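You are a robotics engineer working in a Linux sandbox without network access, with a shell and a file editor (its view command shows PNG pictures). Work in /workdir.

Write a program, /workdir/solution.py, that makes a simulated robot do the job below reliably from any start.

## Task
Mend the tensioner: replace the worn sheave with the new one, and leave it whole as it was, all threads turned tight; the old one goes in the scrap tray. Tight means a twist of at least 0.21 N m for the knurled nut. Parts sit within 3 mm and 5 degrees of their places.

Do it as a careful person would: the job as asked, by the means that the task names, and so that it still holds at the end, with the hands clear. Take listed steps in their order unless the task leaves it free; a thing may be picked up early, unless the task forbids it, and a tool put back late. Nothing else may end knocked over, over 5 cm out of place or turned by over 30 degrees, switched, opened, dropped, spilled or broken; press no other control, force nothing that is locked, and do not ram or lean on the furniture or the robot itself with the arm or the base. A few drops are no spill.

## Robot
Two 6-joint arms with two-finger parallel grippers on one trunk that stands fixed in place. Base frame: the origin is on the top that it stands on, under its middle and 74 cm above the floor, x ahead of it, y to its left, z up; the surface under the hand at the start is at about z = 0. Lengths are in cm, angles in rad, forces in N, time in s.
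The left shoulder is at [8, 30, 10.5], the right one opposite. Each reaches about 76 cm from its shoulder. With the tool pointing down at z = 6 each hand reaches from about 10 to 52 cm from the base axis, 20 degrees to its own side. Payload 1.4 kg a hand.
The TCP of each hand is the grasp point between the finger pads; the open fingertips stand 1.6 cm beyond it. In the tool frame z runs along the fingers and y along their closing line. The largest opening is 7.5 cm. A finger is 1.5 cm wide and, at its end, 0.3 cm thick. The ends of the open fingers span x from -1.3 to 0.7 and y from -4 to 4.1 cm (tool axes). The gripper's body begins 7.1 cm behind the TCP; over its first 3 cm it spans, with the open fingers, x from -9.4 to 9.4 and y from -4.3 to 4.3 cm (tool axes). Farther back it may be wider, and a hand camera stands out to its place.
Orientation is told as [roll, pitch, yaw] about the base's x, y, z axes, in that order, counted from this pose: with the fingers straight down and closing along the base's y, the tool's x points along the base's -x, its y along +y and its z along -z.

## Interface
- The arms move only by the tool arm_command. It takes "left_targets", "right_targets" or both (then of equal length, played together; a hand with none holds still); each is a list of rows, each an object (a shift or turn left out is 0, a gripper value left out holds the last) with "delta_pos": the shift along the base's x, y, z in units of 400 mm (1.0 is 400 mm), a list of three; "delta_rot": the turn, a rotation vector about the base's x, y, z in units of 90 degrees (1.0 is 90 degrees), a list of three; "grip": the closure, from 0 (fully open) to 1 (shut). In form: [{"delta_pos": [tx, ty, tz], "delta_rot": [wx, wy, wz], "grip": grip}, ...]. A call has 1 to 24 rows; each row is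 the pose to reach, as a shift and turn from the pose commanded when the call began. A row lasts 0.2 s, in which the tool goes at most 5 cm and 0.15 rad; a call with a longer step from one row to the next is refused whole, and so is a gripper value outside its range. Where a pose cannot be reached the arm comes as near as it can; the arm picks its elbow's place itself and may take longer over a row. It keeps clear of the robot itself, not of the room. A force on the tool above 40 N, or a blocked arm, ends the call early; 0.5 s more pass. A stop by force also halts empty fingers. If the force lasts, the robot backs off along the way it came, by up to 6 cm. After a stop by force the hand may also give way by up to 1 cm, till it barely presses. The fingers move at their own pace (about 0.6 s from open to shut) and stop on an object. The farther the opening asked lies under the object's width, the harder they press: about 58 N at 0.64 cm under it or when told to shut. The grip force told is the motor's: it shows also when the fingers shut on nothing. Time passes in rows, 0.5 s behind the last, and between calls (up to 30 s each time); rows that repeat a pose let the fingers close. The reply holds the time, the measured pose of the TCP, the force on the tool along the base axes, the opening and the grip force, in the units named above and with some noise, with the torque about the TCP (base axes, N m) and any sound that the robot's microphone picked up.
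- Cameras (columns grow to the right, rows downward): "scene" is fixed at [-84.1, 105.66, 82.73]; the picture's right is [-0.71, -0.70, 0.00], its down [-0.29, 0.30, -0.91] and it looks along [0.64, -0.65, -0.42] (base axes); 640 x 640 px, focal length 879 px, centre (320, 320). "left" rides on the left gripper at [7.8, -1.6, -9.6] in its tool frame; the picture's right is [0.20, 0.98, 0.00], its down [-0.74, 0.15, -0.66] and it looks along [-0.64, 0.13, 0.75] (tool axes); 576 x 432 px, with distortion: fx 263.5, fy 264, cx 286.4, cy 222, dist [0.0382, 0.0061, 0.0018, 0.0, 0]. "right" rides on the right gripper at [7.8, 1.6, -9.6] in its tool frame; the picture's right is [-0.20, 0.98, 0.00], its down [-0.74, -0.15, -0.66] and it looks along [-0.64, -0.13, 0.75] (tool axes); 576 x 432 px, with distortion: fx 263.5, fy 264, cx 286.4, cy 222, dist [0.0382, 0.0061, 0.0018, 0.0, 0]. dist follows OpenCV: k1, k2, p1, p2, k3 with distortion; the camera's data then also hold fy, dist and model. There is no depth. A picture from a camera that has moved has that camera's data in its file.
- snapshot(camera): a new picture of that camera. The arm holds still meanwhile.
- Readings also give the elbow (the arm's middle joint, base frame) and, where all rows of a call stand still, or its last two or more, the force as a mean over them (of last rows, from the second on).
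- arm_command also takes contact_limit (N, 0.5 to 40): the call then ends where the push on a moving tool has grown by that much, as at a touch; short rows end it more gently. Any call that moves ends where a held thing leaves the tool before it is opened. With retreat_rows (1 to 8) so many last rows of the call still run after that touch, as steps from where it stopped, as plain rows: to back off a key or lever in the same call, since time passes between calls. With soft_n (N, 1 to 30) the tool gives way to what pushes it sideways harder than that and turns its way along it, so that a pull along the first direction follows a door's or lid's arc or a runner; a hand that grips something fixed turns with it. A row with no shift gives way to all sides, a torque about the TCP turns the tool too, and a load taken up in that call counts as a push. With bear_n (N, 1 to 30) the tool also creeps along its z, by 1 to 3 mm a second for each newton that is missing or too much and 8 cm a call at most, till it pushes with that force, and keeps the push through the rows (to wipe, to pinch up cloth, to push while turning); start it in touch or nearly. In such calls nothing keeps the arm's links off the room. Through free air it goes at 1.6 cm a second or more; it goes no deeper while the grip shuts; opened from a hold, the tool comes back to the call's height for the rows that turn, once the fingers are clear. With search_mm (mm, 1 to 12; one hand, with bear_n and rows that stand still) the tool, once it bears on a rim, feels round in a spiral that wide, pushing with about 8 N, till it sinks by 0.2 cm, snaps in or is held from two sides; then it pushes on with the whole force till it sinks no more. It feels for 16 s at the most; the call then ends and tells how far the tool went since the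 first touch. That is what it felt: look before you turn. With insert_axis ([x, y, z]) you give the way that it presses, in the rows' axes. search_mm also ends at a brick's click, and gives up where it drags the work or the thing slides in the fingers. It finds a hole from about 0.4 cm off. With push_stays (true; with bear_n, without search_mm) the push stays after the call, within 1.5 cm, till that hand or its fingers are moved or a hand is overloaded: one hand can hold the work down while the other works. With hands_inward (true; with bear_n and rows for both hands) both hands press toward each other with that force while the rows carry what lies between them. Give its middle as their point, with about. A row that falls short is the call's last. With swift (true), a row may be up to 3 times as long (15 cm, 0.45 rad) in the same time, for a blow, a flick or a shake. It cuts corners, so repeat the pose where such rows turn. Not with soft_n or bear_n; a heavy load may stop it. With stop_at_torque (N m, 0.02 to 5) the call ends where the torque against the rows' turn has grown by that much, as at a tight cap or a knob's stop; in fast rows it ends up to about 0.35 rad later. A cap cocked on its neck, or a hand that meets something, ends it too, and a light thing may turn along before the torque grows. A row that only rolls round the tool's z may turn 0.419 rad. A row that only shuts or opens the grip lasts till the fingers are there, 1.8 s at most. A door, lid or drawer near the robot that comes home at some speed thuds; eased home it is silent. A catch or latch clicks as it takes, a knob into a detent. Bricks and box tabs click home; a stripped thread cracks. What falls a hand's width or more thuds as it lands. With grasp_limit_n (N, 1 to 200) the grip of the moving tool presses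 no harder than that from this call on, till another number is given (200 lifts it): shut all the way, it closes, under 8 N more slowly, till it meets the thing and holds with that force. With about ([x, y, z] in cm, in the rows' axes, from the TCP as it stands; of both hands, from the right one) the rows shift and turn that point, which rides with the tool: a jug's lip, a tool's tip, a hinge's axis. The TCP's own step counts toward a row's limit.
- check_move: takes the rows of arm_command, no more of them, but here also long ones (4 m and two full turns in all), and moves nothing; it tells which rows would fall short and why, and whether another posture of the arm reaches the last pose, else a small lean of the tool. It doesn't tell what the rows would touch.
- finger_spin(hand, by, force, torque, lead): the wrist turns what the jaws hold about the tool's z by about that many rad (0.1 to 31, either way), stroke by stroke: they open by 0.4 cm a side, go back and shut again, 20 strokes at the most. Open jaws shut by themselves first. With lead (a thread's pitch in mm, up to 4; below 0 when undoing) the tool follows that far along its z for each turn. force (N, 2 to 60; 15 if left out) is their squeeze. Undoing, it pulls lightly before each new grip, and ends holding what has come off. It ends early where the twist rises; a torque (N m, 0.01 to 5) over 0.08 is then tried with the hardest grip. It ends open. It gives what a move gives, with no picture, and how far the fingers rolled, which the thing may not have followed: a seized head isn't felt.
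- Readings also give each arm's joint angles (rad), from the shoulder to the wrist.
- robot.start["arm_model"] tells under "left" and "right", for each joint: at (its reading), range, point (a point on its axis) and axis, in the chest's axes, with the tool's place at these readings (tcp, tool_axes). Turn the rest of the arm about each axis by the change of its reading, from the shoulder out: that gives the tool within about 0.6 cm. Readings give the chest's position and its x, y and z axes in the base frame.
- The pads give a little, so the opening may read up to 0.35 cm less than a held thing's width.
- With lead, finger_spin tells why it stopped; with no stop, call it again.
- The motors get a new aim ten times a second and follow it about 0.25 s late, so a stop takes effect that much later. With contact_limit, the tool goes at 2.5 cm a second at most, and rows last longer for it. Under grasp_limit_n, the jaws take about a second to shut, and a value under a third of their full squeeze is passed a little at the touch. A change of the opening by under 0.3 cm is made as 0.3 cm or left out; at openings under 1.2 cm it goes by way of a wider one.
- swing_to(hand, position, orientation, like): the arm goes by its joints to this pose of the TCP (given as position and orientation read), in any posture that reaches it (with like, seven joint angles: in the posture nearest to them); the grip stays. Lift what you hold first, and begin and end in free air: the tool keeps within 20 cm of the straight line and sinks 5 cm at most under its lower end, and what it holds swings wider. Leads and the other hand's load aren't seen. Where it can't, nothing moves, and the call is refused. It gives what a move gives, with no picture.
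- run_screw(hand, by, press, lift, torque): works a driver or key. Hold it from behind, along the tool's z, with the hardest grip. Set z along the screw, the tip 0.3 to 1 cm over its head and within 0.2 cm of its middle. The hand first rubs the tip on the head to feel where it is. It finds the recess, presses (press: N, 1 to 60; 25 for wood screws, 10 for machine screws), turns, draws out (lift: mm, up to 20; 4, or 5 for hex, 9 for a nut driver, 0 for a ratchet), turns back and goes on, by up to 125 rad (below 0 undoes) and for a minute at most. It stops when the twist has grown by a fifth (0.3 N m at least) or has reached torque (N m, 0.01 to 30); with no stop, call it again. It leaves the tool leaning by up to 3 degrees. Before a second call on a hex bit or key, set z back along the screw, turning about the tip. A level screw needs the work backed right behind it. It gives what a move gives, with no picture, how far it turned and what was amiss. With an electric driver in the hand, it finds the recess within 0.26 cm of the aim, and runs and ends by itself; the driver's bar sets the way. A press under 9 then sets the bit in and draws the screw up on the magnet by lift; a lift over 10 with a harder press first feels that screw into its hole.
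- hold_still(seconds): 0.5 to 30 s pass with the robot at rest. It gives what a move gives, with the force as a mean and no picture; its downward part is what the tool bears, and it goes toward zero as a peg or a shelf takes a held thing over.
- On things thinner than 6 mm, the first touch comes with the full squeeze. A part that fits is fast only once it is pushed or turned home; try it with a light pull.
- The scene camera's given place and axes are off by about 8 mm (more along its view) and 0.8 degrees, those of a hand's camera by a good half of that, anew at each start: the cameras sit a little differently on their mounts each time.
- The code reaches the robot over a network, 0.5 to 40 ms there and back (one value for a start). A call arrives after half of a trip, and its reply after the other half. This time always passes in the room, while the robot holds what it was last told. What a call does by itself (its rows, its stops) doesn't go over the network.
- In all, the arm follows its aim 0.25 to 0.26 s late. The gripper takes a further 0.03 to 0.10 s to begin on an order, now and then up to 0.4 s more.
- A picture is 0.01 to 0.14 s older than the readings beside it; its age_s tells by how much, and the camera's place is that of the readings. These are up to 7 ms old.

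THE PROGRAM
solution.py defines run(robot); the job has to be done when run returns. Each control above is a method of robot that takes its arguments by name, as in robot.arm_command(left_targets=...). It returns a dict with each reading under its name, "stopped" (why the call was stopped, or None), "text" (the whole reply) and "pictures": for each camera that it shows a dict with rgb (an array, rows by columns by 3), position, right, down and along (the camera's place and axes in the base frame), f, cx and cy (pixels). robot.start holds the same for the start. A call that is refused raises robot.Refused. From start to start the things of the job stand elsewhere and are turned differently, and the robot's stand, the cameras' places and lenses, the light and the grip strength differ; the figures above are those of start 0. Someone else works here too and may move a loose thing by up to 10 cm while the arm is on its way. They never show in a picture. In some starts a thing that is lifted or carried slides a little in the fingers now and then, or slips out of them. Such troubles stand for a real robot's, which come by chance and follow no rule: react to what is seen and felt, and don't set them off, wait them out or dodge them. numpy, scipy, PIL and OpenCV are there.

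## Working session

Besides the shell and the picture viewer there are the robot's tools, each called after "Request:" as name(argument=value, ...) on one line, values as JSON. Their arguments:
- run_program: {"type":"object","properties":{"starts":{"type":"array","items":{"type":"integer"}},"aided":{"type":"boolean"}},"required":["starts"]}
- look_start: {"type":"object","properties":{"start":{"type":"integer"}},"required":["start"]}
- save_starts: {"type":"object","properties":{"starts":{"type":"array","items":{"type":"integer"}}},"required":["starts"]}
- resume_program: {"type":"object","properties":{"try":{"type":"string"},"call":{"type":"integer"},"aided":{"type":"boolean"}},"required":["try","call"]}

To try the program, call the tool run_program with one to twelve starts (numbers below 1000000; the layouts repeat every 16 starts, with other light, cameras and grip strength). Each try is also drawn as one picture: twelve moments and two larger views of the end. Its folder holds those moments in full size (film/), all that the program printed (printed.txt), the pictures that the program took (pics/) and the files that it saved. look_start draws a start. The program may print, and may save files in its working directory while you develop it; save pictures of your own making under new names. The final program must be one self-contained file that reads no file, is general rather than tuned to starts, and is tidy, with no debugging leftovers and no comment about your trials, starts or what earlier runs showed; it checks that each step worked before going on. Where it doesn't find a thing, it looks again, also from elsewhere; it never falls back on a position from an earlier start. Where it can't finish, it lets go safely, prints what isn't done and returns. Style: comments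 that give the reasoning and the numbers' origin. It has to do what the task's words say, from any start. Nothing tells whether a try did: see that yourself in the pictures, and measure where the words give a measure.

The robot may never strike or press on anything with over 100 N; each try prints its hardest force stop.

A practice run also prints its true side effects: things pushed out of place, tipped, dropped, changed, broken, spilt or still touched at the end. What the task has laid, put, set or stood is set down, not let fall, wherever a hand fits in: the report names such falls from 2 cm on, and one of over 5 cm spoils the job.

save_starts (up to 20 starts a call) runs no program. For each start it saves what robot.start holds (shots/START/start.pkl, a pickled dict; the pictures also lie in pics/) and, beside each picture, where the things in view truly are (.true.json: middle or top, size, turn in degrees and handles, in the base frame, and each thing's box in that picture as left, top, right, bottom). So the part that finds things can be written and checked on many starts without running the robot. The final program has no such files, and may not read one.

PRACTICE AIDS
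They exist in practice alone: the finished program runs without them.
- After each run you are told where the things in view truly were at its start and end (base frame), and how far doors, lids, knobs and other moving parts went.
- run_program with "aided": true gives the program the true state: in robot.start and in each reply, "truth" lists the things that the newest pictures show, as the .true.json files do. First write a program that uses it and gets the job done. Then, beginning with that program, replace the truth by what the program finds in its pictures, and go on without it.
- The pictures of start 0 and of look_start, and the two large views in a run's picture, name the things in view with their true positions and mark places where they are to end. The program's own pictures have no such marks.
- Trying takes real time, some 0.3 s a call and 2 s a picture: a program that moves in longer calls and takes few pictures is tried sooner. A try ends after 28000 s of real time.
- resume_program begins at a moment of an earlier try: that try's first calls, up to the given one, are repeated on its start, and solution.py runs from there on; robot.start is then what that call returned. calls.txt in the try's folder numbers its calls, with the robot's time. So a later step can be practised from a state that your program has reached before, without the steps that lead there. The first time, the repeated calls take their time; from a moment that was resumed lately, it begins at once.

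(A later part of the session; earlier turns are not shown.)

```bash
cd /workdir; ls; ls src dev; wc -l src/*; cat dev/mk.sh dev/mkx.sh dev/ev.sh dev/sum.sh dev/ctx.sh
```

```text
dev
pics
runs
shots
solution.py
src
start0
dev:
base.py
bias.py
cal1.pkl
cal1.py
cal2.pkl
cal2.py
cal3.pkl
cal3.py
cal4.py
ctx.sh
dbg.py
dist.py
drops.py
ed.py
err1.py
err2.py
ev.sh
ev1.py
ev2.py
ev3.py
ev4.py
exp4.py
exp5.py
explore1.py
explore2.py
explore3.py
kin.py
last.sh
main.py
mk.sh
mkx.sh
mont.py
off.py
paint.py
pairs.py
rough.py
src_old
src_v2
src_v3
src_v4
sum.sh
tri.py
vis0.py
zoom.py

src:
a_geometry.py
b_vision.py
c_shapes.py
d_arm.py
e_bench.py
f_job.py
  101 src/a_geometry.py
  349 src/b_vision.py
  120 src/c_shapes.py
  201 src/d_arm.py
  207 src/e_bench.py
  549 src/f_job.py
 1527 total
#!/bin/sh
# usage: mk.sh [checkpoint [steps]]
cd /workdir
cat src/a_geometry.py dev/dbg.py src/b_vision.py src/c_shapes.py src/d_arm.py src/e_bench.py src/f_job.py > solution.py
cat >> solution.py <<EOT

_run=run
def run(robot):
    robot=Spy(robot)
    try:
        if not '$1': return _run(robot)
        job, steps = DBG.resume(robot, '$1')
        job.steps(steps${2:+[:$2]})
    except Exception:
        print(traceback.format_exc())
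    finally:
        _p('END real',round(time.time()-DBG.t0),'cpu',round(time.process_time()))
EOT
python -c "compile(open('solution.py').read(),'s','exec')"
#!/bin/sh
# usage: mkx.sh experiment.py  (defines exp(robot))
cd /workdir
cat src/a_geometry.py dev/dbg.py src/b_vision.py src/c_shapes.py src/d_arm.py src/e_bench.py src/f_job.py $1 > solution.py
cat >> solution.py <<EOT

def run(robot):
    try: exp(Spy(robot))
    except Exception: print(traceback.format_exc())
EOT
python -c "compile(open('solution.py').read(),'s','exec')"
#!/bin/sh
# ev.sh NNN : drops and what followed
for d in /workdir/runs/$1_*; do echo "== $(basename $d) $(grep END $d/log.txt)"; awk '/^DROP/{print "  "$0; w=1; next} w&&/truth:/{print "    "substr($0,7,110); w=0} /!!!/&&!/purpose/{m=substr($0,5,110); if(m==l)c++; else {if(c)print "      x"c+1; c=0; print "    "m}; l=m} /^ *(drag|turn)/{print "    "$0}' $d/log.txt; done
#!/bin/sh
# usage: sum.sh runnumber : one line per event
for d in /workdir/runs/$1_*; do echo "== $(basename $d) grip $(grep -o ' w [23]\.[0-9]* [0-9.]*' $d/log.txt | awk '$3>20{print $3; exit}') $(grep END $d/log.txt)"; grep -E 'STEP|!!!|missed by|twist' $d/log.txt | awk '/^STEP/{s=$0; sub(/STEP /,"",s); sub(/ real.*/,"",s); next} /twist/{t=t" "$2; f=$3; next} {if(s){print "  @"s; s=""}; print "     "substr($0,1,170)} END{print "  twists"t" f="f}'; done
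#!/bin/sh
# ctx.sh run pattern before after : log round an event, without the per-thing details
grep -m${5:-1} -B$3 -A$4 -e "$2" /workdir/runs/$1/log.txt | sed -E 's/ surprise.* sd / sd /; s/\| [a-z ]*[0-9]+\/[0-9]+ \[[^]]*\]( yaw [-0-9.]+)? *(\||$)/|/g; s/\| [a-z ]*[0-9]+\/[0-9]+ \[[^]]*\]( yaw [-0-9.]+)? *(\||$)/|/g; s/\|+ *$//; s/ +/ /g; s/; the commanded.*//' | cut -c1-${W:-220}
```

```bash
cd /workdir; cat src/a_geometry.py src/b_*.py
```

```text
from functools import cached_property, lru_cache
from itertools import product

import cv2
import numpy as np
from scipy.linalg import block_diag
from scipy.spatial import ConvexHull
from scipy.spatial.transform import Rotation

# ---------------------------------------------------------------- poses (4 x 4, cm and rad)
DEG = np.pi / 180
UP = np.array([0., 0., 1.])
DOWN = np.diag([-1., 1., -1.])      # the tool's axes at orientation [0, 0, 0]


def frame(R=np.eye(3), p=(0, 0, 0)):
    T = np.eye(4)
    T[:3, :3], T[:3, 3] = R, p
    return T


def inv(T):
    return frame(T[:3, :3].T, -T[:3, :3].T @ T[:3, 3])


def apply(T, points):
    return np.asarray(points) @ T[:3, :3].T + T[:3, 3]


def turn(vector):
    return Rotation.from_rotvec(vector).as_matrix()


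def rotvec(R):
    return Rotation.from_matrix(R).as_rotvec()


def twist(x):
    return frame(turn(x[3:]), x[:3])


def untwist(T):
    return np.r_[T[:3, 3], rotvec(T[:3, :3])]


def at(x, y, z=0., yaw=0.):
    return frame(turn([0, 0, yaw]), (x, y, z))


def gap(A, B):
    """Shift and turn, in base axes, that take pose A to pose B."""
    return np.r_[B[:3, 3] - A[:3, 3], rotvec(B[:3, :3] @ A[:3, :3].T)]


def moved(T, x):
    """Pose T shifted by x[:3] and turned about its own origin by x[3:], in base axes."""
    return frame(turn(x[3:]) @ T[:3, :3], T[:3, 3] + x[:3])


def between(A, B, shift, angle):
    """Poses from after A up to B, no farther apart than a shift and an angle."""
    x = gap(A, B)
    n = int(max(norm(x[:3]) / shift, norm(x[3:]) / angle)) + 1
    return [moved(A, x * k / n) for k in range(1, n + 1)]


def raised(T, dz):
    return at(0, 0, dz) @ T


def yaw_of(T):
    return np.arctan2(-T[0, 1], T[1, 1])


def at_height(pose, z):
    return raised(pose, z - pose[2, 3])


def upright(pose):
    return at(*pose[:3, 3], yaw_of(pose))


def tilt_of(pose):
    return np.arccos(np.clip(pose[2, 2], -1, 1))


def facing(pose, yaw):
    """The pose turned about its own z until its y is as near as it gets to that of a yaw."""
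    z = pose[:3, 2]
    x = np.cross([-np.sin(yaw), np.cos(yaw), 0], z)
    return frame(np.c_[x / norm(x), np.cross(z, x) / norm(x), z], pose[:3, 3])


def wrap(angle, period=2 * np.pi):
    return (angle + period / 2) % period - period / 2


def norm(v):
    return float(np.linalg.norm(v))


# ---------------------------------------------------------------- colours
TABLE, BLUE, YELLOW, BROWN, RED, BRASS, BLACK, STEEL, GREY, FINGER, HOLE = range(11)
# Each material's tone (redness, yellowness, log brightness; the bench top is 0), and how much each of
# the three varies with light, shade and camera. Measured on hand camera pictures.
PAINT = np.array([
    [0, 0, -.15, .008, .014, .3],           # bench top
    [-.19, -.28, -.85, .06, .07, .33],      # base plate
    [.09, .29, -.45, .025, .07, .28],       # good sheaves
    [.10, .18, -.9, .025, .035, .28],       # worn sheave
    [.47, .24, -.95, .11, .07, .3],         # tie bar
    [.08, .2, -.55, .05, .06, .42],         # nuts
    [.01, 0, -1.55, .05, .08, .4],          # spacers
    [-.007, -.03, -.65, .018, .03, .4],     # posts, bolts and bearings
    [-.01, -.033, -.7, .01, .022, .33],     # tray
    [.003, 0, -1.2, .02, .025, .3],         # fingers
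    [.1, .24, -1.65, .06, .1, .45]])        # a nut's bore


# Between two greys, shade makes stronger edges than the outline does; so it does between steel and the bench.
TELLING = np.ones((len(PAINT), len(PAINT)), bool)      # by the material inside and outside of an outline
TELLING[BLACK:, BLACK:] = TELLING[:, FINGER] = TELLING[STEEL, TABLE] = TELLING[TABLE] = False
TELLING[BLACK, GREY] = True
np.fill_diagonal(TELLING, False)


def tone(colour):
    total = colour.sum(-1) + 0.15
    r, g, b = np.moveaxis(colour, -1, 0)
    return np.stack([(r - g) / total, ((r + g) / 2 - b) / total, np.log(total / 3.15)], -1)


def likeness(tones, material):
    paint = PAINT[material]
    off = (((tones - paint[..., :3]) / paint[..., 3:]) ** 2).sum(-1)
    return (1 + off / 5) ** -4 / paint[..., 3:].prod(-1)


# ---------------------------------------------------------------- shapes
class Solid:
    """A rigid shape, made of upright cylinders (x, y, z0, z1, radius, bore radius, material)
    and convex hulls (corners, material)."""

    def __init__(self, cylinders=(), hulls=()):
        self.cylinders = np.array(cylinders, float).reshape(-1, 7)
        self.materials = [int(m) for m in self.cylinders[:, 6]] + [m for _, m in hulls]
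        self.hulls = []
        for corners, _ in hulls:
            hull = ConvexHull(np.array(corners, float))
            planes = hull.equations
            ridges = np.array([(*np.delete(hull.simplices[i], k), i, j)
                               for i, row in enumerate(hull.neighbors) for k, j in enumerate(row)
                               if i < j and planes[i, :3] @ planes[j, :3] < 0.99999])
            self.hulls.append((np.unique(planes.round(6), axis=0), hull.points[ridges[:, :2]],
                               planes[ridges[:, 2:]]))

    @cached_property
    def skin(self):
        """Points all along its rims and ridges, at most 1 cm apart."""
        ring = np.array([(np.cos(a), np.sin(a)) for a in np.arange(0, 360, 12) * DEG])
        points = [(*((x, y) + r * c), z) for x, y, z0, z1, r, _, _ in self.cylinders for z in (z0, z1) for c in ring]
        points += [p for _, ridges, _ in self.hulls for a, b in ridges for p in np.linspace(a, b, int(norm(b - a)) + 2)]
        return np.unique(np.round(points, 2), axis=0)

    def distance(self, points):
        """How far each point lies outside, at least; bores count as filled."""
        x, y, z0, z1, r = self.cylinders.T[:5, :, None]
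        px, py, pz = points.T
        pieces = [np.maximum(np.hypot(px - x, py - y) - r, np.maximum(z0 - pz, pz - z1))]
        pieces += [(planes[:, :3] @ points.T + planes[:, 3:]).max(0)[None] for planes, _, _ in self.hulls]
        return np.concatenate(pieces).min(0)

    def hits(self, eye, rays):
        """How far along each ray each piece is met (inf: not at all)."""
        x, y, z0, z1, r, bore = self.cylinders.T[:6, :, None]
        ox, oy = eye[0] - x, eye[1] - y
        flat = rays[:, 0] ** 2 + rays[:, 1] ** 2 + 1e-12
        mid = -(ox * rays[:, 0] + oy * rays[:, 1]) / flat
        half, hollow = np.sqrt(np.maximum(mid ** 2 - (ox ** 2 + oy ** 2 - np.array([r, bore]) ** 2) / flat, 0))
        ends = (np.array([z0, z1]) - eye[2]) / (rays[:, 2] + 1e-12)
        enter = np.maximum(mid - half, ends.min(0))
        enter = [np.where(abs(enter - mid) < hollow, mid + hollow, enter)]
        leave = [np.minimum(mid + half, ends.max(0))]
        for planes, _, _ in self.hulls:
            rate = planes[:, :3] @ rays.T + 1e-12
            t = -(planes[:, :3] @ eye + planes[:, 3])[:, None] / rate
            enter.append(np.where(rate < 0, t, -np.inf).max(0)[None])
            leave.append(np.where(rate > 0, t, np.inf).min(0)[None])
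        enter, leave = np.concatenate(enter), np.concatenate(leave)
        return np.where((enter < leave) & (enter > 0), enter, np.inf)

    def outline(self, eye, pitch):
        """Rows (point, tangent, piece) on each piece's silhouette, `pitch` rad apart."""
        rows = []

        def line(a, b, piece):
            n = max(1, int(norm(b - a) / (pitch * norm((a + b) / 2 - eye))))
            s = (np.arange(n)[:, None] + 0.5) / n
            rows.append(np.c_[a + s * (b - a), np.tile(np.r_[b - a, piece], (n, 1))])

        for piece, (x, y, z0, z1, r, bore, _) in enumerate(self.cylinders):
            v = eye[:2] - (x, y)
            n = max(10, int(2 * np.pi * r / (pitch * norm(eye - (x, y, z1)))))
            a = np.arange(n) * 2 * np.pi / n
            ring = np.c_[np.cos(a), np.sin(a)]
            for z, face_seen in ((z0, eye[2] < z0), (z1, eye[2] > z1)):
                for radius, c in ((r, ring[(ring @ v > r) != face_seen]),
                                  (bore, ring[((ring @ v > bore) == face_seen) & (bore > 0)])):
                    one = np.ones(len(c))
                    rows.append(np.c_[c * radius + (x, y), z * one, -c[:, 1], c[:, 0], 0 * one, piece * one])
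            if norm(v) > r and z1 - z0 > 0.15:
                for side in (-1, 1):
                    a = np.arctan2(v[1], v[0]) + side * np.arccos(r / norm(v))
                    foot = np.array([x + r * np.cos(a), y + r * np.sin(a), z0])
                    line(foot, foot + (z1 - z0) * UP, piece)
        for piece, (_, ridges, faces) in enumerate(self.hulls, len(self.cylinders)):
            seen = faces[..., :3] @ eye + faces[..., 3] > 0
            for a, b in ridges[seen[:, 0] != seen[:, 1]]:
                line(a, b, piece)
        return np.concatenate(rows)


# ---------------------------------------------------------------- pictures
PITCH = 4       # px between the points at which an edge is measured


class View:
    """A picture with its lens; colours are taken relative to the pale bench top."""

    def __init__(self, picture):
        rgb = picture['rgb']
        self.size = np.array(rgb.shape[1::-1])
        self.focal = np.array([picture['f'], picture.get('fy', picture['f'])])
        self.centre = np.array([picture['cx'], picture['cy']])
        self.dist = np.array(picture.get('dist', np.zeros(5)), float)
        axes = np.array([picture['right'], picture['down'], picture['along']]).T
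        self.pose = frame(Rotation.from_matrix(axes).as_matrix(), picture['position'])
        some = rgb[::4, ::4].reshape(-1, 3).astype(float)
        pale = some[(np.ptp(some, axis=1) < 0.3 * some.max(1)) & (some.mean(1) > 100)]
        self.white = np.median(pale, 0) if len(pale) > 100 else np.full(3, 170.)
        self.rgb = (rgb / self.white).astype(np.float32)
        self._maps = None

    def pixels(self, points):
        """Where points, given in the camera's axes, show (OpenCV's lens model)."""
        x, y = np.moveaxis(points[..., :2] / np.maximum(points[..., 2:], 1e-3), -1, 0)
        k1, k2, p1, p2, k3 = self.dist
        r2 = x * x + y * y
        k = 1 + r2 * (k1 + r2 * (k2 + r2 * k3))
        u = x * k + 2 * p1 * x * y + p2 * (r2 + 2 * x * x)
        v = y * k + p1 * (r2 + 2 * y * y) + 2 * p2 * x * y
        return np.stack([u, v], -1) * self.focal + self.centre

    def inside(self, uv, margin=0):
        return ((uv >= margin) & (uv <= self.size - 1 - margin)).all(-1)

    def shows(self, materials, uv, rivals):
        """0 to 1: how surely the picture at uv shows the materials, and not their rivals or anything else."""
        if self._maps is None:
            tones = tone(cv2.GaussianBlur(self.rgb, (0, 0), 1))
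            self._maps = np.stack([likeness(tones, m) for m in range(len(PAINT))]).astype(np.float32)
        u, v = np.moveaxis(np.clip(uv, 0, self.size - 1).round().astype(int), -1, 0)
        like = self._maps[materials, v, u]
        return like / (like + self._maps[rivals, v, u] + 10) * self.inside(uv)


def first_hit(bodies, rays):
    """Index of the piece that each camera ray meets first; -1 for none."""
    depth = np.concatenate([solid.hits(inv(T)[:3, 3], rays @ T[:3, :3]) for solid, T in bodies])
    return np.where(np.isfinite(depth.min(0)), depth.argmin(0), -1)


def materials_of(bodies):
    """The material of each piece, and last that of the background."""
    return np.array([m for solid, _ in bodies for m in solid.materials] + [TABLE])


class Edges:
    """The points at which bodies (solid, pose in the camera) should show a change of colour."""

    def __init__(self, view, bodies, wanted, pitch=PITCH):
        focal = view.focal[0]
        first = np.cumsum([0] + [len(solid.materials) for solid, _ in bodies])
        rows = [np.zeros((0, 11))]
        for i in wanted:
            solid, T = bodies[i]
            o = solid.outline(inv(T)[:3, 3], pitch / focal)
            rows.append(np.c_[apply(T, o[:, :3]), o[:, 3:6] @ T[:3, :3].T, o[:, 6] + first[i],
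                              np.full(len(o), i), o[:, :3]])
        rows = np.concatenate(rows)
        rows = rows[(rows[:, 2] > 1) & view.inside(view.pixels(rows[:, :3]), 4)]
        materials = materials_of(bodies)
        ray = rows[:, :3] / rows[:, 2:3]
        along = rows[:, 3:5] - ray[:, :2] * rows[:, 5:6]
        out = np.c_[-along[:, 1], along[:, 0], np.zeros(len(rows))]
        out /= focal * np.linalg.norm(out, axis=1)[:, None] + 1e-12     # one pixel across the edge
        a, b = first_hit(bodies, ray - 0.05 * out), first_hit(bodies, ray + 0.05 * out)
        flip = b == rows[:, 6]
        out[flip] *= -1
        a, b = np.where(flip, b, a), np.where(flip, a, b)
        keep = np.flatnonzero((a == rows[:, 6]) & TELLING[materials[a], materials[b]])
        for piece, side in ((a, -2.5), (b, 2.5)):       # a second edge this near would blur into it
            keep = keep[materials[first_hit(bodies, ray[keep] + side * out[keep])] == materials[piece[keep]]]
        self.body, self.local = rows[keep, 7].astype(int), rows[keep, 8:]
        self.inner, self.outer = materials[a[keep]], materials[b[keep]]
        self.uv = view.pixels(ray[keep])
        normal = view.pixels(ray[keep] + out[keep]) - self.uv
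        self.normal = normal / np.linalg.norm(normal, axis=1)[:, None]

    def measure(self, view, reach):
        """Offsets (px) to the picture's edges within `reach`, and which of them were found."""
        if not len(self.uv):
            return np.zeros(0), np.zeros(0, bool)
        s = np.arange(-reach - 4, reach + 4.01, 0.5)
        uv = self.uv[:, None] + self.normal[:, None] * s[:, None]
        colours = cv2.remap(view.rgb, uv.astype(np.float32), None, cv2.INTER_LINEAR,
                            borderMode=cv2.BORDER_REPLICATE)
        tones = tone(colours)
        a, b = likeness(tones, self.inner[:, None]), likeness(tones, self.outer[:, None])
        # Outside, a colour that is neither's (the leaflet, the room) counts half.
        weight = view.inside(uv) / (a + b + 3)
        a, b = np.cumsum(a * weight, 1), np.cumsum((b + 1.5) * weight, 1)
        j, n = np.arange(8, len(s) - 8), np.arange(len(uv))
        score = np.minimum(a[:, j - 1] - a[:, j - 7], b[:, j + 6] - b[:, j]) / 6
        best = (score - 0.15 * (s[j] / reach) ** 2).argmax(1)
        # The steepest change from the one side's colour to the other's gives the fraction of a pixel.
        window = colours[n[:, None], j[best, None] + np.arange(-7, 8)]
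        step = window[:, 10:14].mean(1) - window[:, 1:5].mean(1)
        slope = cv2.GaussianBlur(((window[:, 2:] - window[:, :-2]) * step[:, None]).sum(-1), (5, 1), 1)
        peak = slope[:, 2:-2].argmax(1) + 2
        lo, mid, hi = slope[n, peak - 1], slope[n, peak], slope[n, peak + 1]
        fraction = np.clip((lo - hi) / np.minimum(2 * (lo + hi - 2 * mid), -1e-9), -1, 1)
        found = (score[n, best] > 0.4) & (mid >= np.maximum(lo, hi)) & (np.linalg.norm(step, axis=1) > 0.1)
        return s[j[best]] + (peak - 6 + fraction) / 2, found


class Body:
    """A solid in a fit. Its pose is in the base frame, or in the tool's if it is `carried`.
    `spread` (6, own axes) frees the pose; one that is not `used` only hides others."""

    def __init__(self, solid, pose, carried=False, spread=None, used=True):
        self.solid, self.pose, self.carried, self.spread, self.used = solid, pose, carried, spread, used
        self.expected = self.matched = 0

    def in_camera(self, tool, mount):
        return self.solid, inv(mount) @ (self.pose if self.carried else inv(tool) @ self.pose)


def share(bodies):
    """The share of these bodies' edges that a fit found; a few edges alone prove little."""
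    return sum(b.matched for b in bodies) / (sum(b.expected for b in bodies) + 5)


def fit(view, tool, doubt, mount, bodies, reaches, start=None):
    """Gauss-Newton fit of the tool's pose (covariance `doubt`, base axes) and of the free bodies to
    the picture's edges, sought within fewer pixels each round. Gives the pose and its covariance."""
    free = [b for b in bodies if b.spread is not None]
    priors = [tool] + [b.pose for b in free]
    axes = np.kron(np.eye(2), tool[:3, :3])
    stiff = block_diag(np.linalg.inv(axes.T @ doubt @ axes), *[np.diag(1 / b.spread ** 2) for b in free])
    wanted = [i for i, b in enumerate(bodies) if b.used]
    tool = tool if start is None else start
    for reach in reaches:
        edges = Edges(view, [b.in_camera(tool, mount) for b in bodies], wanted)
        offset, found = edges.measure(view, reach)
        seen = edges.uv + edges.normal * offset[:, None]
        fixed = ~np.array([b.carried for b in bodies])[edges.body]
        for _ in range(4):
            T = np.array([b.in_camera(tool, mount)[1] for b in bodies])[edges.body]
            P = np.einsum('nij,nj->ni', T[:, :3, :3], edges.local) + T[:, :3, 3]
            miss = ((view.pixels(P) - seen) * edges.normal).sum(1)
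            slope = np.c_[edges.normal, -(edges.normal * P[:, :2]).sum(1) / P[:, 2]] * view.focal[0] / P[:, 2:]
            g = slope @ mount[:3, :3].T
            columns = [-np.c_[g, np.cross(apply(mount, P), g)] * fixed[:, None]]
            g = np.einsum('nij,ni->nj', T[:, :3, :3], slope)
            columns += [np.c_[g, np.cross(edges.local, g)] * (edges.body == bodies.index(b))[:, None] for b in free]
            J = np.hstack(columns)
            # Neighbouring points err together, so each counts as if it were good to 1 px only.
            weight = found / (1 + (miss / (reach / 4)) ** 2)
            drift = np.concatenate([untwist(inv(a) @ b) for a, b in zip(priors, [tool] + [b.pose for b in free])])
            H = J.T @ (J * weight[:, None]) + stiff
            x = -np.linalg.solve(H, J.T @ (weight * miss) + stiff @ drift).reshape(-1, 6)
            tool = tool @ twist(x[0])
            for b, step in zip(free, x[1:]):
                b.pose = b.pose @ twist(step)
    near = found & (abs(miss) < np.where(edges.inner == GREY, 2.5, 1.2))     # px; the tray blurs into its shade
    for i, b in enumerate(bodies):
        own = edges.body == i
        b.expected, b.matched = own.sum(), (own & near).sum()
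    DBG.fit(view, edges, -miss, found, seen)
    return tool, axes @ np.linalg.inv(H)[:6, :6] @ axes.T


def rough_turn(view, edges, reach=50):
    """The turn of the camera that lays the edges roughly between their colours."""
    if len(edges.uv) < 10:
        return np.eye(3)
    grid = np.mgrid[-reach:reach + 1:2, -reach:reach + 1:2].reshape(2, -1).T
    best = []
    for roll in np.arange(-6, 7, 3) * DEG:
        score = 1
        for side, material, rival in ((-3, edges.inner, edges.outer), (3, edges.outer, edges.inner)):
            uv = (edges.uv + side * edges.normal - view.centre) @ turn(roll * UP)[:2, :2].T + view.centre
            score = score * view.shows(material, uv + grid[:, None], rival)
        score = score.mean(1)
        best.append((score.max(), roll, *(grid[score.argmax()] / view.focal)))
    _, roll, du, dv = max(best)
    return (turn([-dv, du, 0]) @ turn(roll * UP)).T


# ---------------------------------------------------------------- searching a picture
CELL = 0.5
GROUND = np.moveaxis(np.mgrid[-8:54:CELL, -66:66:CELL], 0, -1)     # all that the hands can reach


def level(view, camera, known, z):
    """The cells of GROUND at height z: their pixels, and the material of the known body that
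    their rays meet (TABLE for none)."""
    rays = apply(inv(camera), np.dstack([GROUND, np.full(GROUND.shape[:2], z)]))
    uv = view.pixels(rays)
    shown = view.inside(uv) & (rays[..., 2] > 1) & (np.hypot(rays[..., 0], rays[..., 1]) < 1.5 * rays[..., 2])
    uv[~shown] = -1
    expected = np.full(shown.shape, TABLE)
    expected[shown] = materials_of(known)[first_hit(known, rays[shown])]
    return uv, expected


def sightings(view, camera, known, kind, z, within=True):
    """Likely poses, best first, of a thing of this kind lying on a level at height z, in the cells `within`:
    patches of its colour and size, ringed by another colour, that no known body accounts for."""
    uv, expected = level(view, camera, known, z + 0.6 * kind.height)
    evidence = np.minimum(view.shows(kind.paint, uv, expected), view.shows(kind.paint, uv, TABLE))
    evidence *= (expected != kind.paint) & (expected != FINGER)
    n = int((kind.radius + 2.5) / CELL)
    cells = np.mgrid[-n:n + 1, -n:n + 1].reshape(2, -1).T * CELL
    yaws = np.arange(0, 1 if kind.round else 180, 6) * DEG
    score = []
    for yaw in yaws:
        outside = kind.margin(cells @ turn(yaw * UP)[:2, :2]).reshape(2 * n + 1, -1)
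        core, ring = outside < 0, (outside > 0.6) & (outside < 1.8)
        score.append(cv2.filter2D(evidence, -1, core / core.sum() - ring / ring.sum(), borderType=cv2.BORDER_CONSTANT))
    score = np.array(score) * within
    for _ in range(4):
        k, *cell = np.unravel_index(score.argmax(), score.shape)
        if score.max() < 0.2:
            return
        centre = GROUND[tuple(cell)]
        yield at(*centre, z, yaws[k])
        alike = abs(wrap(yaws - yaws[k], np.pi)) < 50 * DEG
        score[alike[:, None, None] & (np.linalg.norm(GROUND - centre, axis=-1) < kind.half.min() + 1.5)] = 0
```

```bash
cd /workdir; cat src/c_shapes.py src/d_arm.py
```

```text
# ---------------------------------------------------------------- the parts' drawings
# All sizes were measured on the parts with the hand cameras. A part's origin is the middle of its
# underside, and the fingers close along its y.
POST_Y = 5.5
STACK_Z = (1.83, 4.22, 5.16, 7.53)      # seats of sheave, spacer, sheave, spacer on each post
BAR_Z, NUT_Z = 8.47, 9.46
SHOULDER_Z, STUD_TOP = 8.5, 10.52       # where a post's shaft ends, and where its thread does
TRAY_FLOOR = 0.4


def box(hx, hy, z0, z1, x=0., y=0.):
    return [(x + a * hx, y + b * hy, z) for a in (-1, 1) for b in (-1, 1) for z in (z0, z1)]


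class Kind:
    """What things of one kind share. `half` is the footprint: (radius,) or (half length, half width).
    The fingers take it where it is `width` wide, with their tips at height `tips` and the middle of
    the touch at height `pads`. If it misses its post, it comes to stand at the height `rim`.
    `proof` is the share of its edges that shows it: a right fit finds over 0.6, a wrong one under 0.3."""

    def __init__(self, solid, paint, half, height, width=0., tips=0., pads=0., rim=0., proof=0.45, two_faced=False):
        self.solid, self.paint, self.half, self.height = solid, paint, np.array(half), height
        self.width, self.tips, self.pads, self.rim, self.proof = width, tips, pads, rim, proof
        self.round, self.radius = len(half) == 1, norm(half)
        self.girth = 2 * np.pi * self.radius if self.round else 4 * sum(half)
        self.opening = width + 1.6      # leaves 0.8 a side, over twice the arm's lag
        # The turns that leave it as it looks, and a spread of those that a fall may have given it.
        self.twins = [at(0, 0, 0, yaw * DEG) @ self.tipped(0, over)
                      for yaw in range(0, 360, 2 if self.round else 180) for over in [0, 180][:1 + two_faced]]
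        tumbles = [(0, 0), (0, 180)][:2 - two_faced] + [(axis, 25) for axis in (0, 90, 180, 270)]
        tumbles += [(axis, 90) for axis in range(0, 180 if two_faced else 360, 45)] if self.round else [(0, 60), (0, -60)]
        self.tumbles = [self.tipped(*tumble) for tumble in tumbles]

    def tipped(self, axis, angle):
        """A turn about a level axis through its middle; both in degrees."""
        middle = at(0, 0, self.height / 2)
        return middle @ frame(turn(angle * DEG * turn(axis * DEG * UP)[:, 0])) @ inv(middle)

    def bottom(self, pose):
        return apply(pose, self.solid.skin)[:, 2].min()

    def margin(self, xy):
        """How far points lie outside the footprint."""
        return np.hypot(*xy.T) - self.radius if self.round else (abs(xy) - self.half).max(1)

    def grip(self, lean, quarters=0):
        """The hand's pose in the frame of a part that lies so many quarter turns about its y from upright.
        The hand leans about the same line, the closing line, so the pads stay flat on the part."""
        # The tips' lowest corner goes well below the middle of a part on its rim, and else stays off the bench.
        depth = (self.pads - self.tips, 0.9, self.height - self.pads - 0.15)[abs(quarters)]
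        # Leaning inward, the pad's lowest corner is its far one, so the touch moves there.
        tip = np.array([min(0, 1.1 * lean) - 0.05, 0, TIP])
        R = turn([0, -lean, 0]) @ DOWN
        z = TIP * np.cos(lean) + FINGER_CUTS[0][0] * abs(np.sin(lean)) - depth
        return frame(turn([0, quarters * 90 * DEG, 0]), self.pads * UP) @ frame(R, (-(R @ tip)[0], 0, z))


def sheave_kind(paint):
    # The rim is wider than the fingers open, so a sheave is taken by its hub.
    solid = Solid([(0, 0, .04, .25, 4.5, 0, paint), (0, 0, 1.03, 1.22, 4.5, 0, paint), (0, 0, 0, 1.23, 3.9, 0, paint),
                   (0, 0, .01, 2.36, 1.78, 0, paint)] + [(0, 0, z, z + .002, 1.38, 0, STEEL) for z in (-.002, 2.36)])
    return Kind(solid, paint, (4.5,), 2.36, 3.6, 1.5, 1.9, SHOULDER_Z)


def tray_kind():
    # Four upright walls, 0.5 thick, that meet in rounded corners.
    half, cut = np.array([7.5, 6.75]), np.array([(0, .9), (.25, .25), (.5, .5)])
    ends = [[(side * x, end * y) for x, y in half - cut for end in (-1, 1)] for side in (-1, 1)]
    sides = [[(end * x, side * y) for x, y in half - cut[:, ::-1] for end in (-1, 1)] for side in (-1, 1)]
    hulls = [[(x, y, z) for x, y in wall for z in (0, 3.2)] for wall in ends + sides] + [box(7.1, 6.35, 0, TRAY_FLOOR)]
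    # In shade it is hardly darker than the bench: a right fit may find only 0.37 of its edges, a wrong one 0.18.
    return Kind(Solid([], [(corners, GREY) for corners in hulls]), GREY, half, 3.2, proof=0.25)


SHEAVE, WORN, TRAY = sheave_kind(YELLOW), sheave_kind(BROWN), tray_kind()
SPACER = Kind(Solid([(0, 0, .01, .9, 1.305, .855, BLACK)]), BLACK, (1.33,), .92, 2.7, .25, .5, SHOULDER_Z, two_faced=True)
NUT = Kind(Solid([(0, 0, 0, .53, .8, 0, BRASS), (0, 0, .53, 1.38, 1.46, 0, BRASS)]
                 + [(0, 0, z, z + .002, .42, 0, HOLE) for z in (-.002, 1.38)]), BRASS, (1.46,), 1.38, 2.85, .42, .95, STUD_TOP)
BAR = Kind(Solid([], [(box(7.49, 1.49, 0, .97), RED)]), RED, (7.49, 1.49), .97, 3., .2, .55, STUD_TOP, two_faced=True)
# The plate has four bolts, two posts and, toward the robot, a label as pale as the bench.
PLATE = Kind(Solid(
    [(a * 4.9, b * 10.4, 1.2, top, r, 0, STEEL) for a in (-1, 1) for b in (-1, 1) for top, r in ((1.3, .65), (1.58, .46))]
    + [(0, b * POST_Y, 1.2, top, r, 0, STEEL) for b in (-1, 1) for top, r in ((SHOULDER_Z - .1, .75), (STUD_TOP - .06, .4))],
    [(box(5.98, 11.48, .15, 1.) + box(5.78, 11.28, 0, 1.2), BLUE), (box(.1, 4.1, -.05, .9, x=-5.92), TABLE)]),
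    BLUE, (6, 11.5), 1.2)
LEVELS = (0, 1.5, 3.5, 6.4, 9)          # heights at which a fallen part may come to lie, at most 1.5 cm off

# The mast, the arms' feet and their mounting plates, as far out as the robot itself refuses to go.
ROBOT = Solid([(0, 0, 0, 60, 5.5, 0, GREY)] + [(6, y, 0, 17, 6.2, 0, GREY) for y in (-30, 30)],
              [(box(4, 10.5, 0, .5, 6, y), GREY) for y in (-30, 30)])

# Cuts through a finger, from the tip up: near x, far x, z, then its outer and inner face at the near
# and at the far edge (from the pad's plane).
FINGER_CUTS = [(.62, -.59, 1.49, .27, 0, .27, 0), (.63, -2.89, -1.2, .74, .06, .36, .06),
               (.64, -4.1, -2.5, 1.27, .37, .67, .17), (.65, -5.8, -4.88, 2.25, .45, 1., .05),
               (.65, -6., -5.6, 2.45, .6, 2., .6)]
TIP = 1.5


def finger_cuts(opening, side):
    return [[(x, side * (opening / 2 + t), z) for x, t in ((near, a), (near, b), (far, c), (far, d))]
            for near, far, z, a, b, c, d in FINGER_CUTS]


@lru_cache(64)
def hand_solids(opening):
    """The fingers' ends, whose outline is sharp, and the rest of the gripper, in the tool's frame."""
    sides = [finger_cuts(opening, side) for side in (-1, 1)]
    return (Solid([], [(cuts[i] + cuts[i + 1], FINGER) for cuts in sides for i in (0, 1)]),
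            Solid([], [(sum(cuts[2:], []), FINGER) for cuts in sides] + [(box(3.2, 7.2, -9, -5.6, x=-2.6), FINGER)]))


@lru_cache(16)
def hand_skin(opening):
    """Points on the fingers, the gripper's body (its stated size), the camera and the wrist, in the tool's frame."""
    fingers = [np.linspace(a, b, 4).reshape(-1, 3) for side in (-1, 1) for cuts in [finger_cuts(opening, side)]
               for a, b in zip(cuts, cuts[1:])]
    body = [(x, y, -7.1) for x in np.linspace(-9.4, 9.4, 9) for y in np.linspace(-4.3, 4.3, 5)]
    camera = [(11.2, y, -9.6) for y in (-1.6, 1.6)]
    return np.concatenate(fingers + [body, camera, box(5, 5, -17, -13)])
# ---------------------------------------------------------------- an arm
JOINTS = [0, 1, 3, 4, 5, 6]     # the third reading is no joint of these arms
# The hand is not where the motors say. The error is taken as linear in 24 faults, here with their
# likely sizes: each joint's offset and scale, and a shift and turn of the tool and of the arm's foot.
FAULTS = np.repeat([.035, .015, .2, .01, .7, .02], [6, 6, 3, 3, 3, 3])
PLAY = np.repeat([.08, .004], 3)        # what these leave unexplained from one picture to the next


class Mishap(Exception):
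    """Something went otherwise than planned; the part in hand is tried again."""


class Arm:
    """Poses are true ones, except `read` and `aim`, which are as the motors tell and take them."""

    def __init__(self, robot, name):
        self.robot, self.name, self.inward = robot, name, -1 if name == 'left' else 1
        start = robot.start
        model, chest = start['arm_model'][name], np.array(start['chest position'])
        self.home, self.limits = np.array(model['at'])[JOINTS], np.array(model['range'])[JOINTS]
        self.points, self.axes = np.array(model['point'])[JOINTS] + chest, np.array(model['axis'])[JOINTS]
        self.axes /= np.linalg.norm(self.axes, axis=1)[:, None]
        self.tool = frame(Rotation.from_matrix(np.array(model['tool_axes']).T).as_matrix(), model['tcp'] + chest)
        self.foot = self.points[0, :2]
        self.faults, self.fault_doubt, self.residue = np.zeros(len(FAULTS)), np.diag(FAULTS ** 2), np.zeros(6)
        self.held, self.resting = None, False
        self.note(start)
        self.aim = self.read
        self.view = View(start['pictures'][name])
        self.told_mount = self.mount = inv(self.read) @ self.view.pose
        self.mount_share = 0
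        self.fit_mount()

    def note(self, reply):
        n = self.name
        self.read = frame(Rotation.from_euler('xyz', reply[n + '_orientation']).as_matrix() @ DOWN, reply[n + '_position'])
        self.joints = np.array(reply[n + '_joint angles'])[JOINTS]
        self.opening, self.torque = reply[n + '_grip_width'], reply[n + '_ft_torque'][2]

    def snapshot(self):
        self.view = View(self.robot.snapshot(camera=self.name)['pictures'][self.name])
        self.read, self.residue = self.view.pose @ inv(self.told_mount), np.zeros(6)

    def hand_bodies(self):
        return [Body(solid, np.eye(4), carried=True, used=False) for solid in hand_solids(round(self.opening, 1))]

    def fit_mount(self):
        """Finds where the camera really sits from how it sees the fingers; the clearest picture counts."""
        tips, rest = hand_solids(self.opening)
        bodies = [Body(tips, np.eye(4)), Body(rest, np.eye(4), used=False)]
        doubt = np.diag(np.repeat([.5, .003], 3) ** 2)
        mount, _ = fit(self.view, self.told_mount, doubt, np.eye(4), bodies, (45, 30, 15, 6, 3, 2))
        if share(bodies) > self.mount_share:
            self.mount, self.mount_share = mount, share(bodies)

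    # -- kinematics
    def forward(self, q):
        """The tool's pose at these joint angles, and its Jacobian."""
        T, columns = np.eye(4), []
        for point, axis, R in zip(self.points, self.axes, turn(self.axes * (q - self.home)[:, None])):
            columns.append((apply(T, point), T[:3, :3] @ axis))
            T = T @ frame(R, point - R @ point)
        T = T @ self.tool
        point, axis = np.array(columns).transpose(1, 0, 2)
        return T, np.c_[np.cross(axis, T[:3, 3] - point), axis].T

    def solve(self, T):
        """Joint angles for a pose, by damped least squares; None if there are none."""
        scale = np.repeat([1, 20], 3)       # a turn counts as at the end of a 20 cm hand
        q = self.home.copy()
        q[0], q[5] = self.heading(T[:, 3]) * self.axes[0, 2], self.spin(T) * self.axes[5, 2]
        for _ in range(20):
            now, J = self.forward(q)
            miss, J = gap(now, T) * scale, J * scale[:, None]
            if norm(miss) < 0.02:
                return q
            step = np.linalg.solve(J.T @ J + 0.5 * np.eye(6), J.T @ miss)
            q += step * min(1, 0.4 / abs(step).max())
        return None

    def reaches(self, T):
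        """Whether a pose leaves every joint 0.04 rad for corrections."""
        q = self.solve(self.as_read(T)) if 7 < self.radius(T[:, 3]) < 55 else None
        return q is not None and np.minimum(q - self.limits[:, 0], self.limits[:, 1] - q).min() > 0.04

    def radius(self, point):
        return norm(point[:2] - self.foot)

    def heading(self, point):
        return np.arctan2(*(point[:2] - self.foot)[::-1])

    def spin(self, T):
        return wrap(yaw_of(T) - self.heading(T[:, 3]))

    def lowest(self, T):
        """The height of the lowest point of the hand and of what it holds, at a pose."""
        points = [hand_skin(0)] + ([apply(self.held.pose, self.held.kind.solid.skin)] if self.held else [])
        return apply(T, np.concatenate(points))[:, 2].min()

    def over(self, T, z):
        """A pose moved up or down until that lowest point is at a height."""
        return raised(T, z - self.lowest(T))

    def outlook(self, heading, radius):
        """A pose from which the camera sees the bench, with the fingers 2.5 cm above all on it."""
        return at(*self.foot, 0, heading) @ frame(turn([0, -6 * DEG, 0]) @ DOWN, (radius, 0, 15))

    # -- the error of the readings, learnt from the pictures by a Kalman filter
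    def levers(self, q):
        """How each fault shifts and turns the tool."""
        T, J = self.forward(q)
        foot = np.eye(6)
        foot[:3, 3:] = np.cross(np.eye(3), T[:3, 3] - np.r_[self.foot, 0]).T
        return np.hstack([J, J * (q - self.home), np.kron(np.eye(2), T[:3, :3]), foot])

    def error(self, q):
        return self.levers(q) @ self.faults + self.residue

    @property
    def pose(self):
        return moved(self.read, self.error(self.joints))

    @property
    def doubt(self):
        A = self.levers(self.joints)
        return A @ self.fault_doubt @ A.T + np.diag(PLAY ** 2)

    def learn(self, pose, doubt):
        """Takes in the pose and covariance that a fit has made of `self.pose` and `self.doubt`."""
        A, error, before = self.levers(self.joints), gap(self.read, pose), self.doubt
        gain = self.fault_doubt @ A.T @ np.linalg.inv(before)
        self.faults = self.faults + gain @ (error - A @ self.faults)
        self.fault_doubt = self.fault_doubt - gain @ (before - doubt) @ gain.T
        self.residue = error - A @ self.faults

    def as_read(self, T):
        q = self.solve(moved(T, -self.error(self.joints)))
        return moved(T, -self.error(self.joints if q is None else q))

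    # -- moves
    def send(self, aims, opening=None, **options):
        """Plays aims as rows. Tells whether they ran out; only a stop that was asked for is no mishap."""
        grip = {} if opening is None else {'grip': float(np.clip(1 - opening / 7.5, 0, 1))}
        angle = 0.4 if 'swift' in options else 0.145        # just under what a row may turn
        aims = [T for a, b in zip([self.aim] + aims, aims) for T in between(a, b, 4.5, angle)]
        for i in range(0, len(aims), 24):
            steps = [gap(self.aim, T) for T in aims[i:i + 24]]
            rows = [{'delta_pos': (x[:3] / 40).tolist(), 'delta_rot': (x[3:] / (90 * DEG)).tolist(), **grip} for x in steps]
            try:
                reply = self.robot.arm_command(**{self.name + '_targets': rows}, **options)
            except self.robot.Refused as refusal:
                raise Mishap(f'a move was refused: {refusal}')
            self.note(reply)
            trouble = reply['stopped'] or ('out of reach' if 'out of reach' in reply['text'] else None)
            self.aim = self.read if trouble else aims[i:i + 24][-1]
            DBG.sent(self, reply, aims[i:i + 24][-1], options)
            if trouble and 'stop_at_torque' in options and 'torque' in trouble:
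                return False
            if reply['stopped'] or trouble and norm(gap(self.read, aims[i:i + 24][-1])[:3]) > 1:
                raise Mishap(f'the {self.name} arm stopped: {trouble}')
        return True

    def line(self, aim, step=1.5):
        """Goes straight to an aim, `step` cm a row at most."""
        self.send(between(self.aim, aim, step, 0.1) + [aim])

    def go(self, T, step=1.5):
        self.line(self.as_read(T), step)

    def steer(self, T, step=0.7):
        """Moves the aim by what the hand is off a pose, but never over 1.2 cm (12 N) beyond it."""
        goal = self.as_read(T)
        beyond = gap(self.read, self.aim)
        beyond[:3] *= min(1, 1.2 / (norm(beyond[:3]) + 1e-9))
        self.line(moved(goal, beyond), step)

    def off(self, T):
        """How far the hand is from a pose; a turn counts as at the end of the tie bar's 5.5 cm."""
        x = gap(self.pose, T)
        return max(norm(x[:2]), abs(x[2]) / 1.2, POST_Y * norm(x[3:]))

    def cross(self, T, opening=None):
        """Goes to a far pose: straight, but no nearer to the arm's foot than the nearer end is."""
        a, b = self.aim, self.as_read(T)
        yaws = [self.heading(P[:, 3]) + self.spin(P) for P in (a, b)]
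        leans = [at(0, 0, 0, -yaw) @ frame(P[:3, :3]) for yaw, P in zip(yaws, (a, b))]
        least = min(self.radius(a[:, 3]), self.radius(b[:, 3]))
        n = int(max(norm(gap(a, b)[:3]) / 2.2, (abs(yaws[1] - yaws[0]) + norm(gap(*leans))) / 0.11)) + 1
        aims = []
        for s in np.arange(1, n + 1) / n:
            p = (1 - s) * a[:3, 3] + s * b[:3, 3]
            p[:2] = self.foot + (p[:2] - self.foot) * max(1, least / self.radius(p))
            aims.append(at(*p, (1 - s) * yaws[0] + s * yaws[1]) @ moved(leans[0], s * gap(*leans)))
        self.send(aims + [b], opening)
        # In free air the lag should vanish. What stays of it is sag, or a stop that has shifted the robot's aim.
        self.aim = moved(self.aim, gap(self.aim, self.read) / 2)

    def grip(self, opening):
        self.send([self.aim], opening)
```

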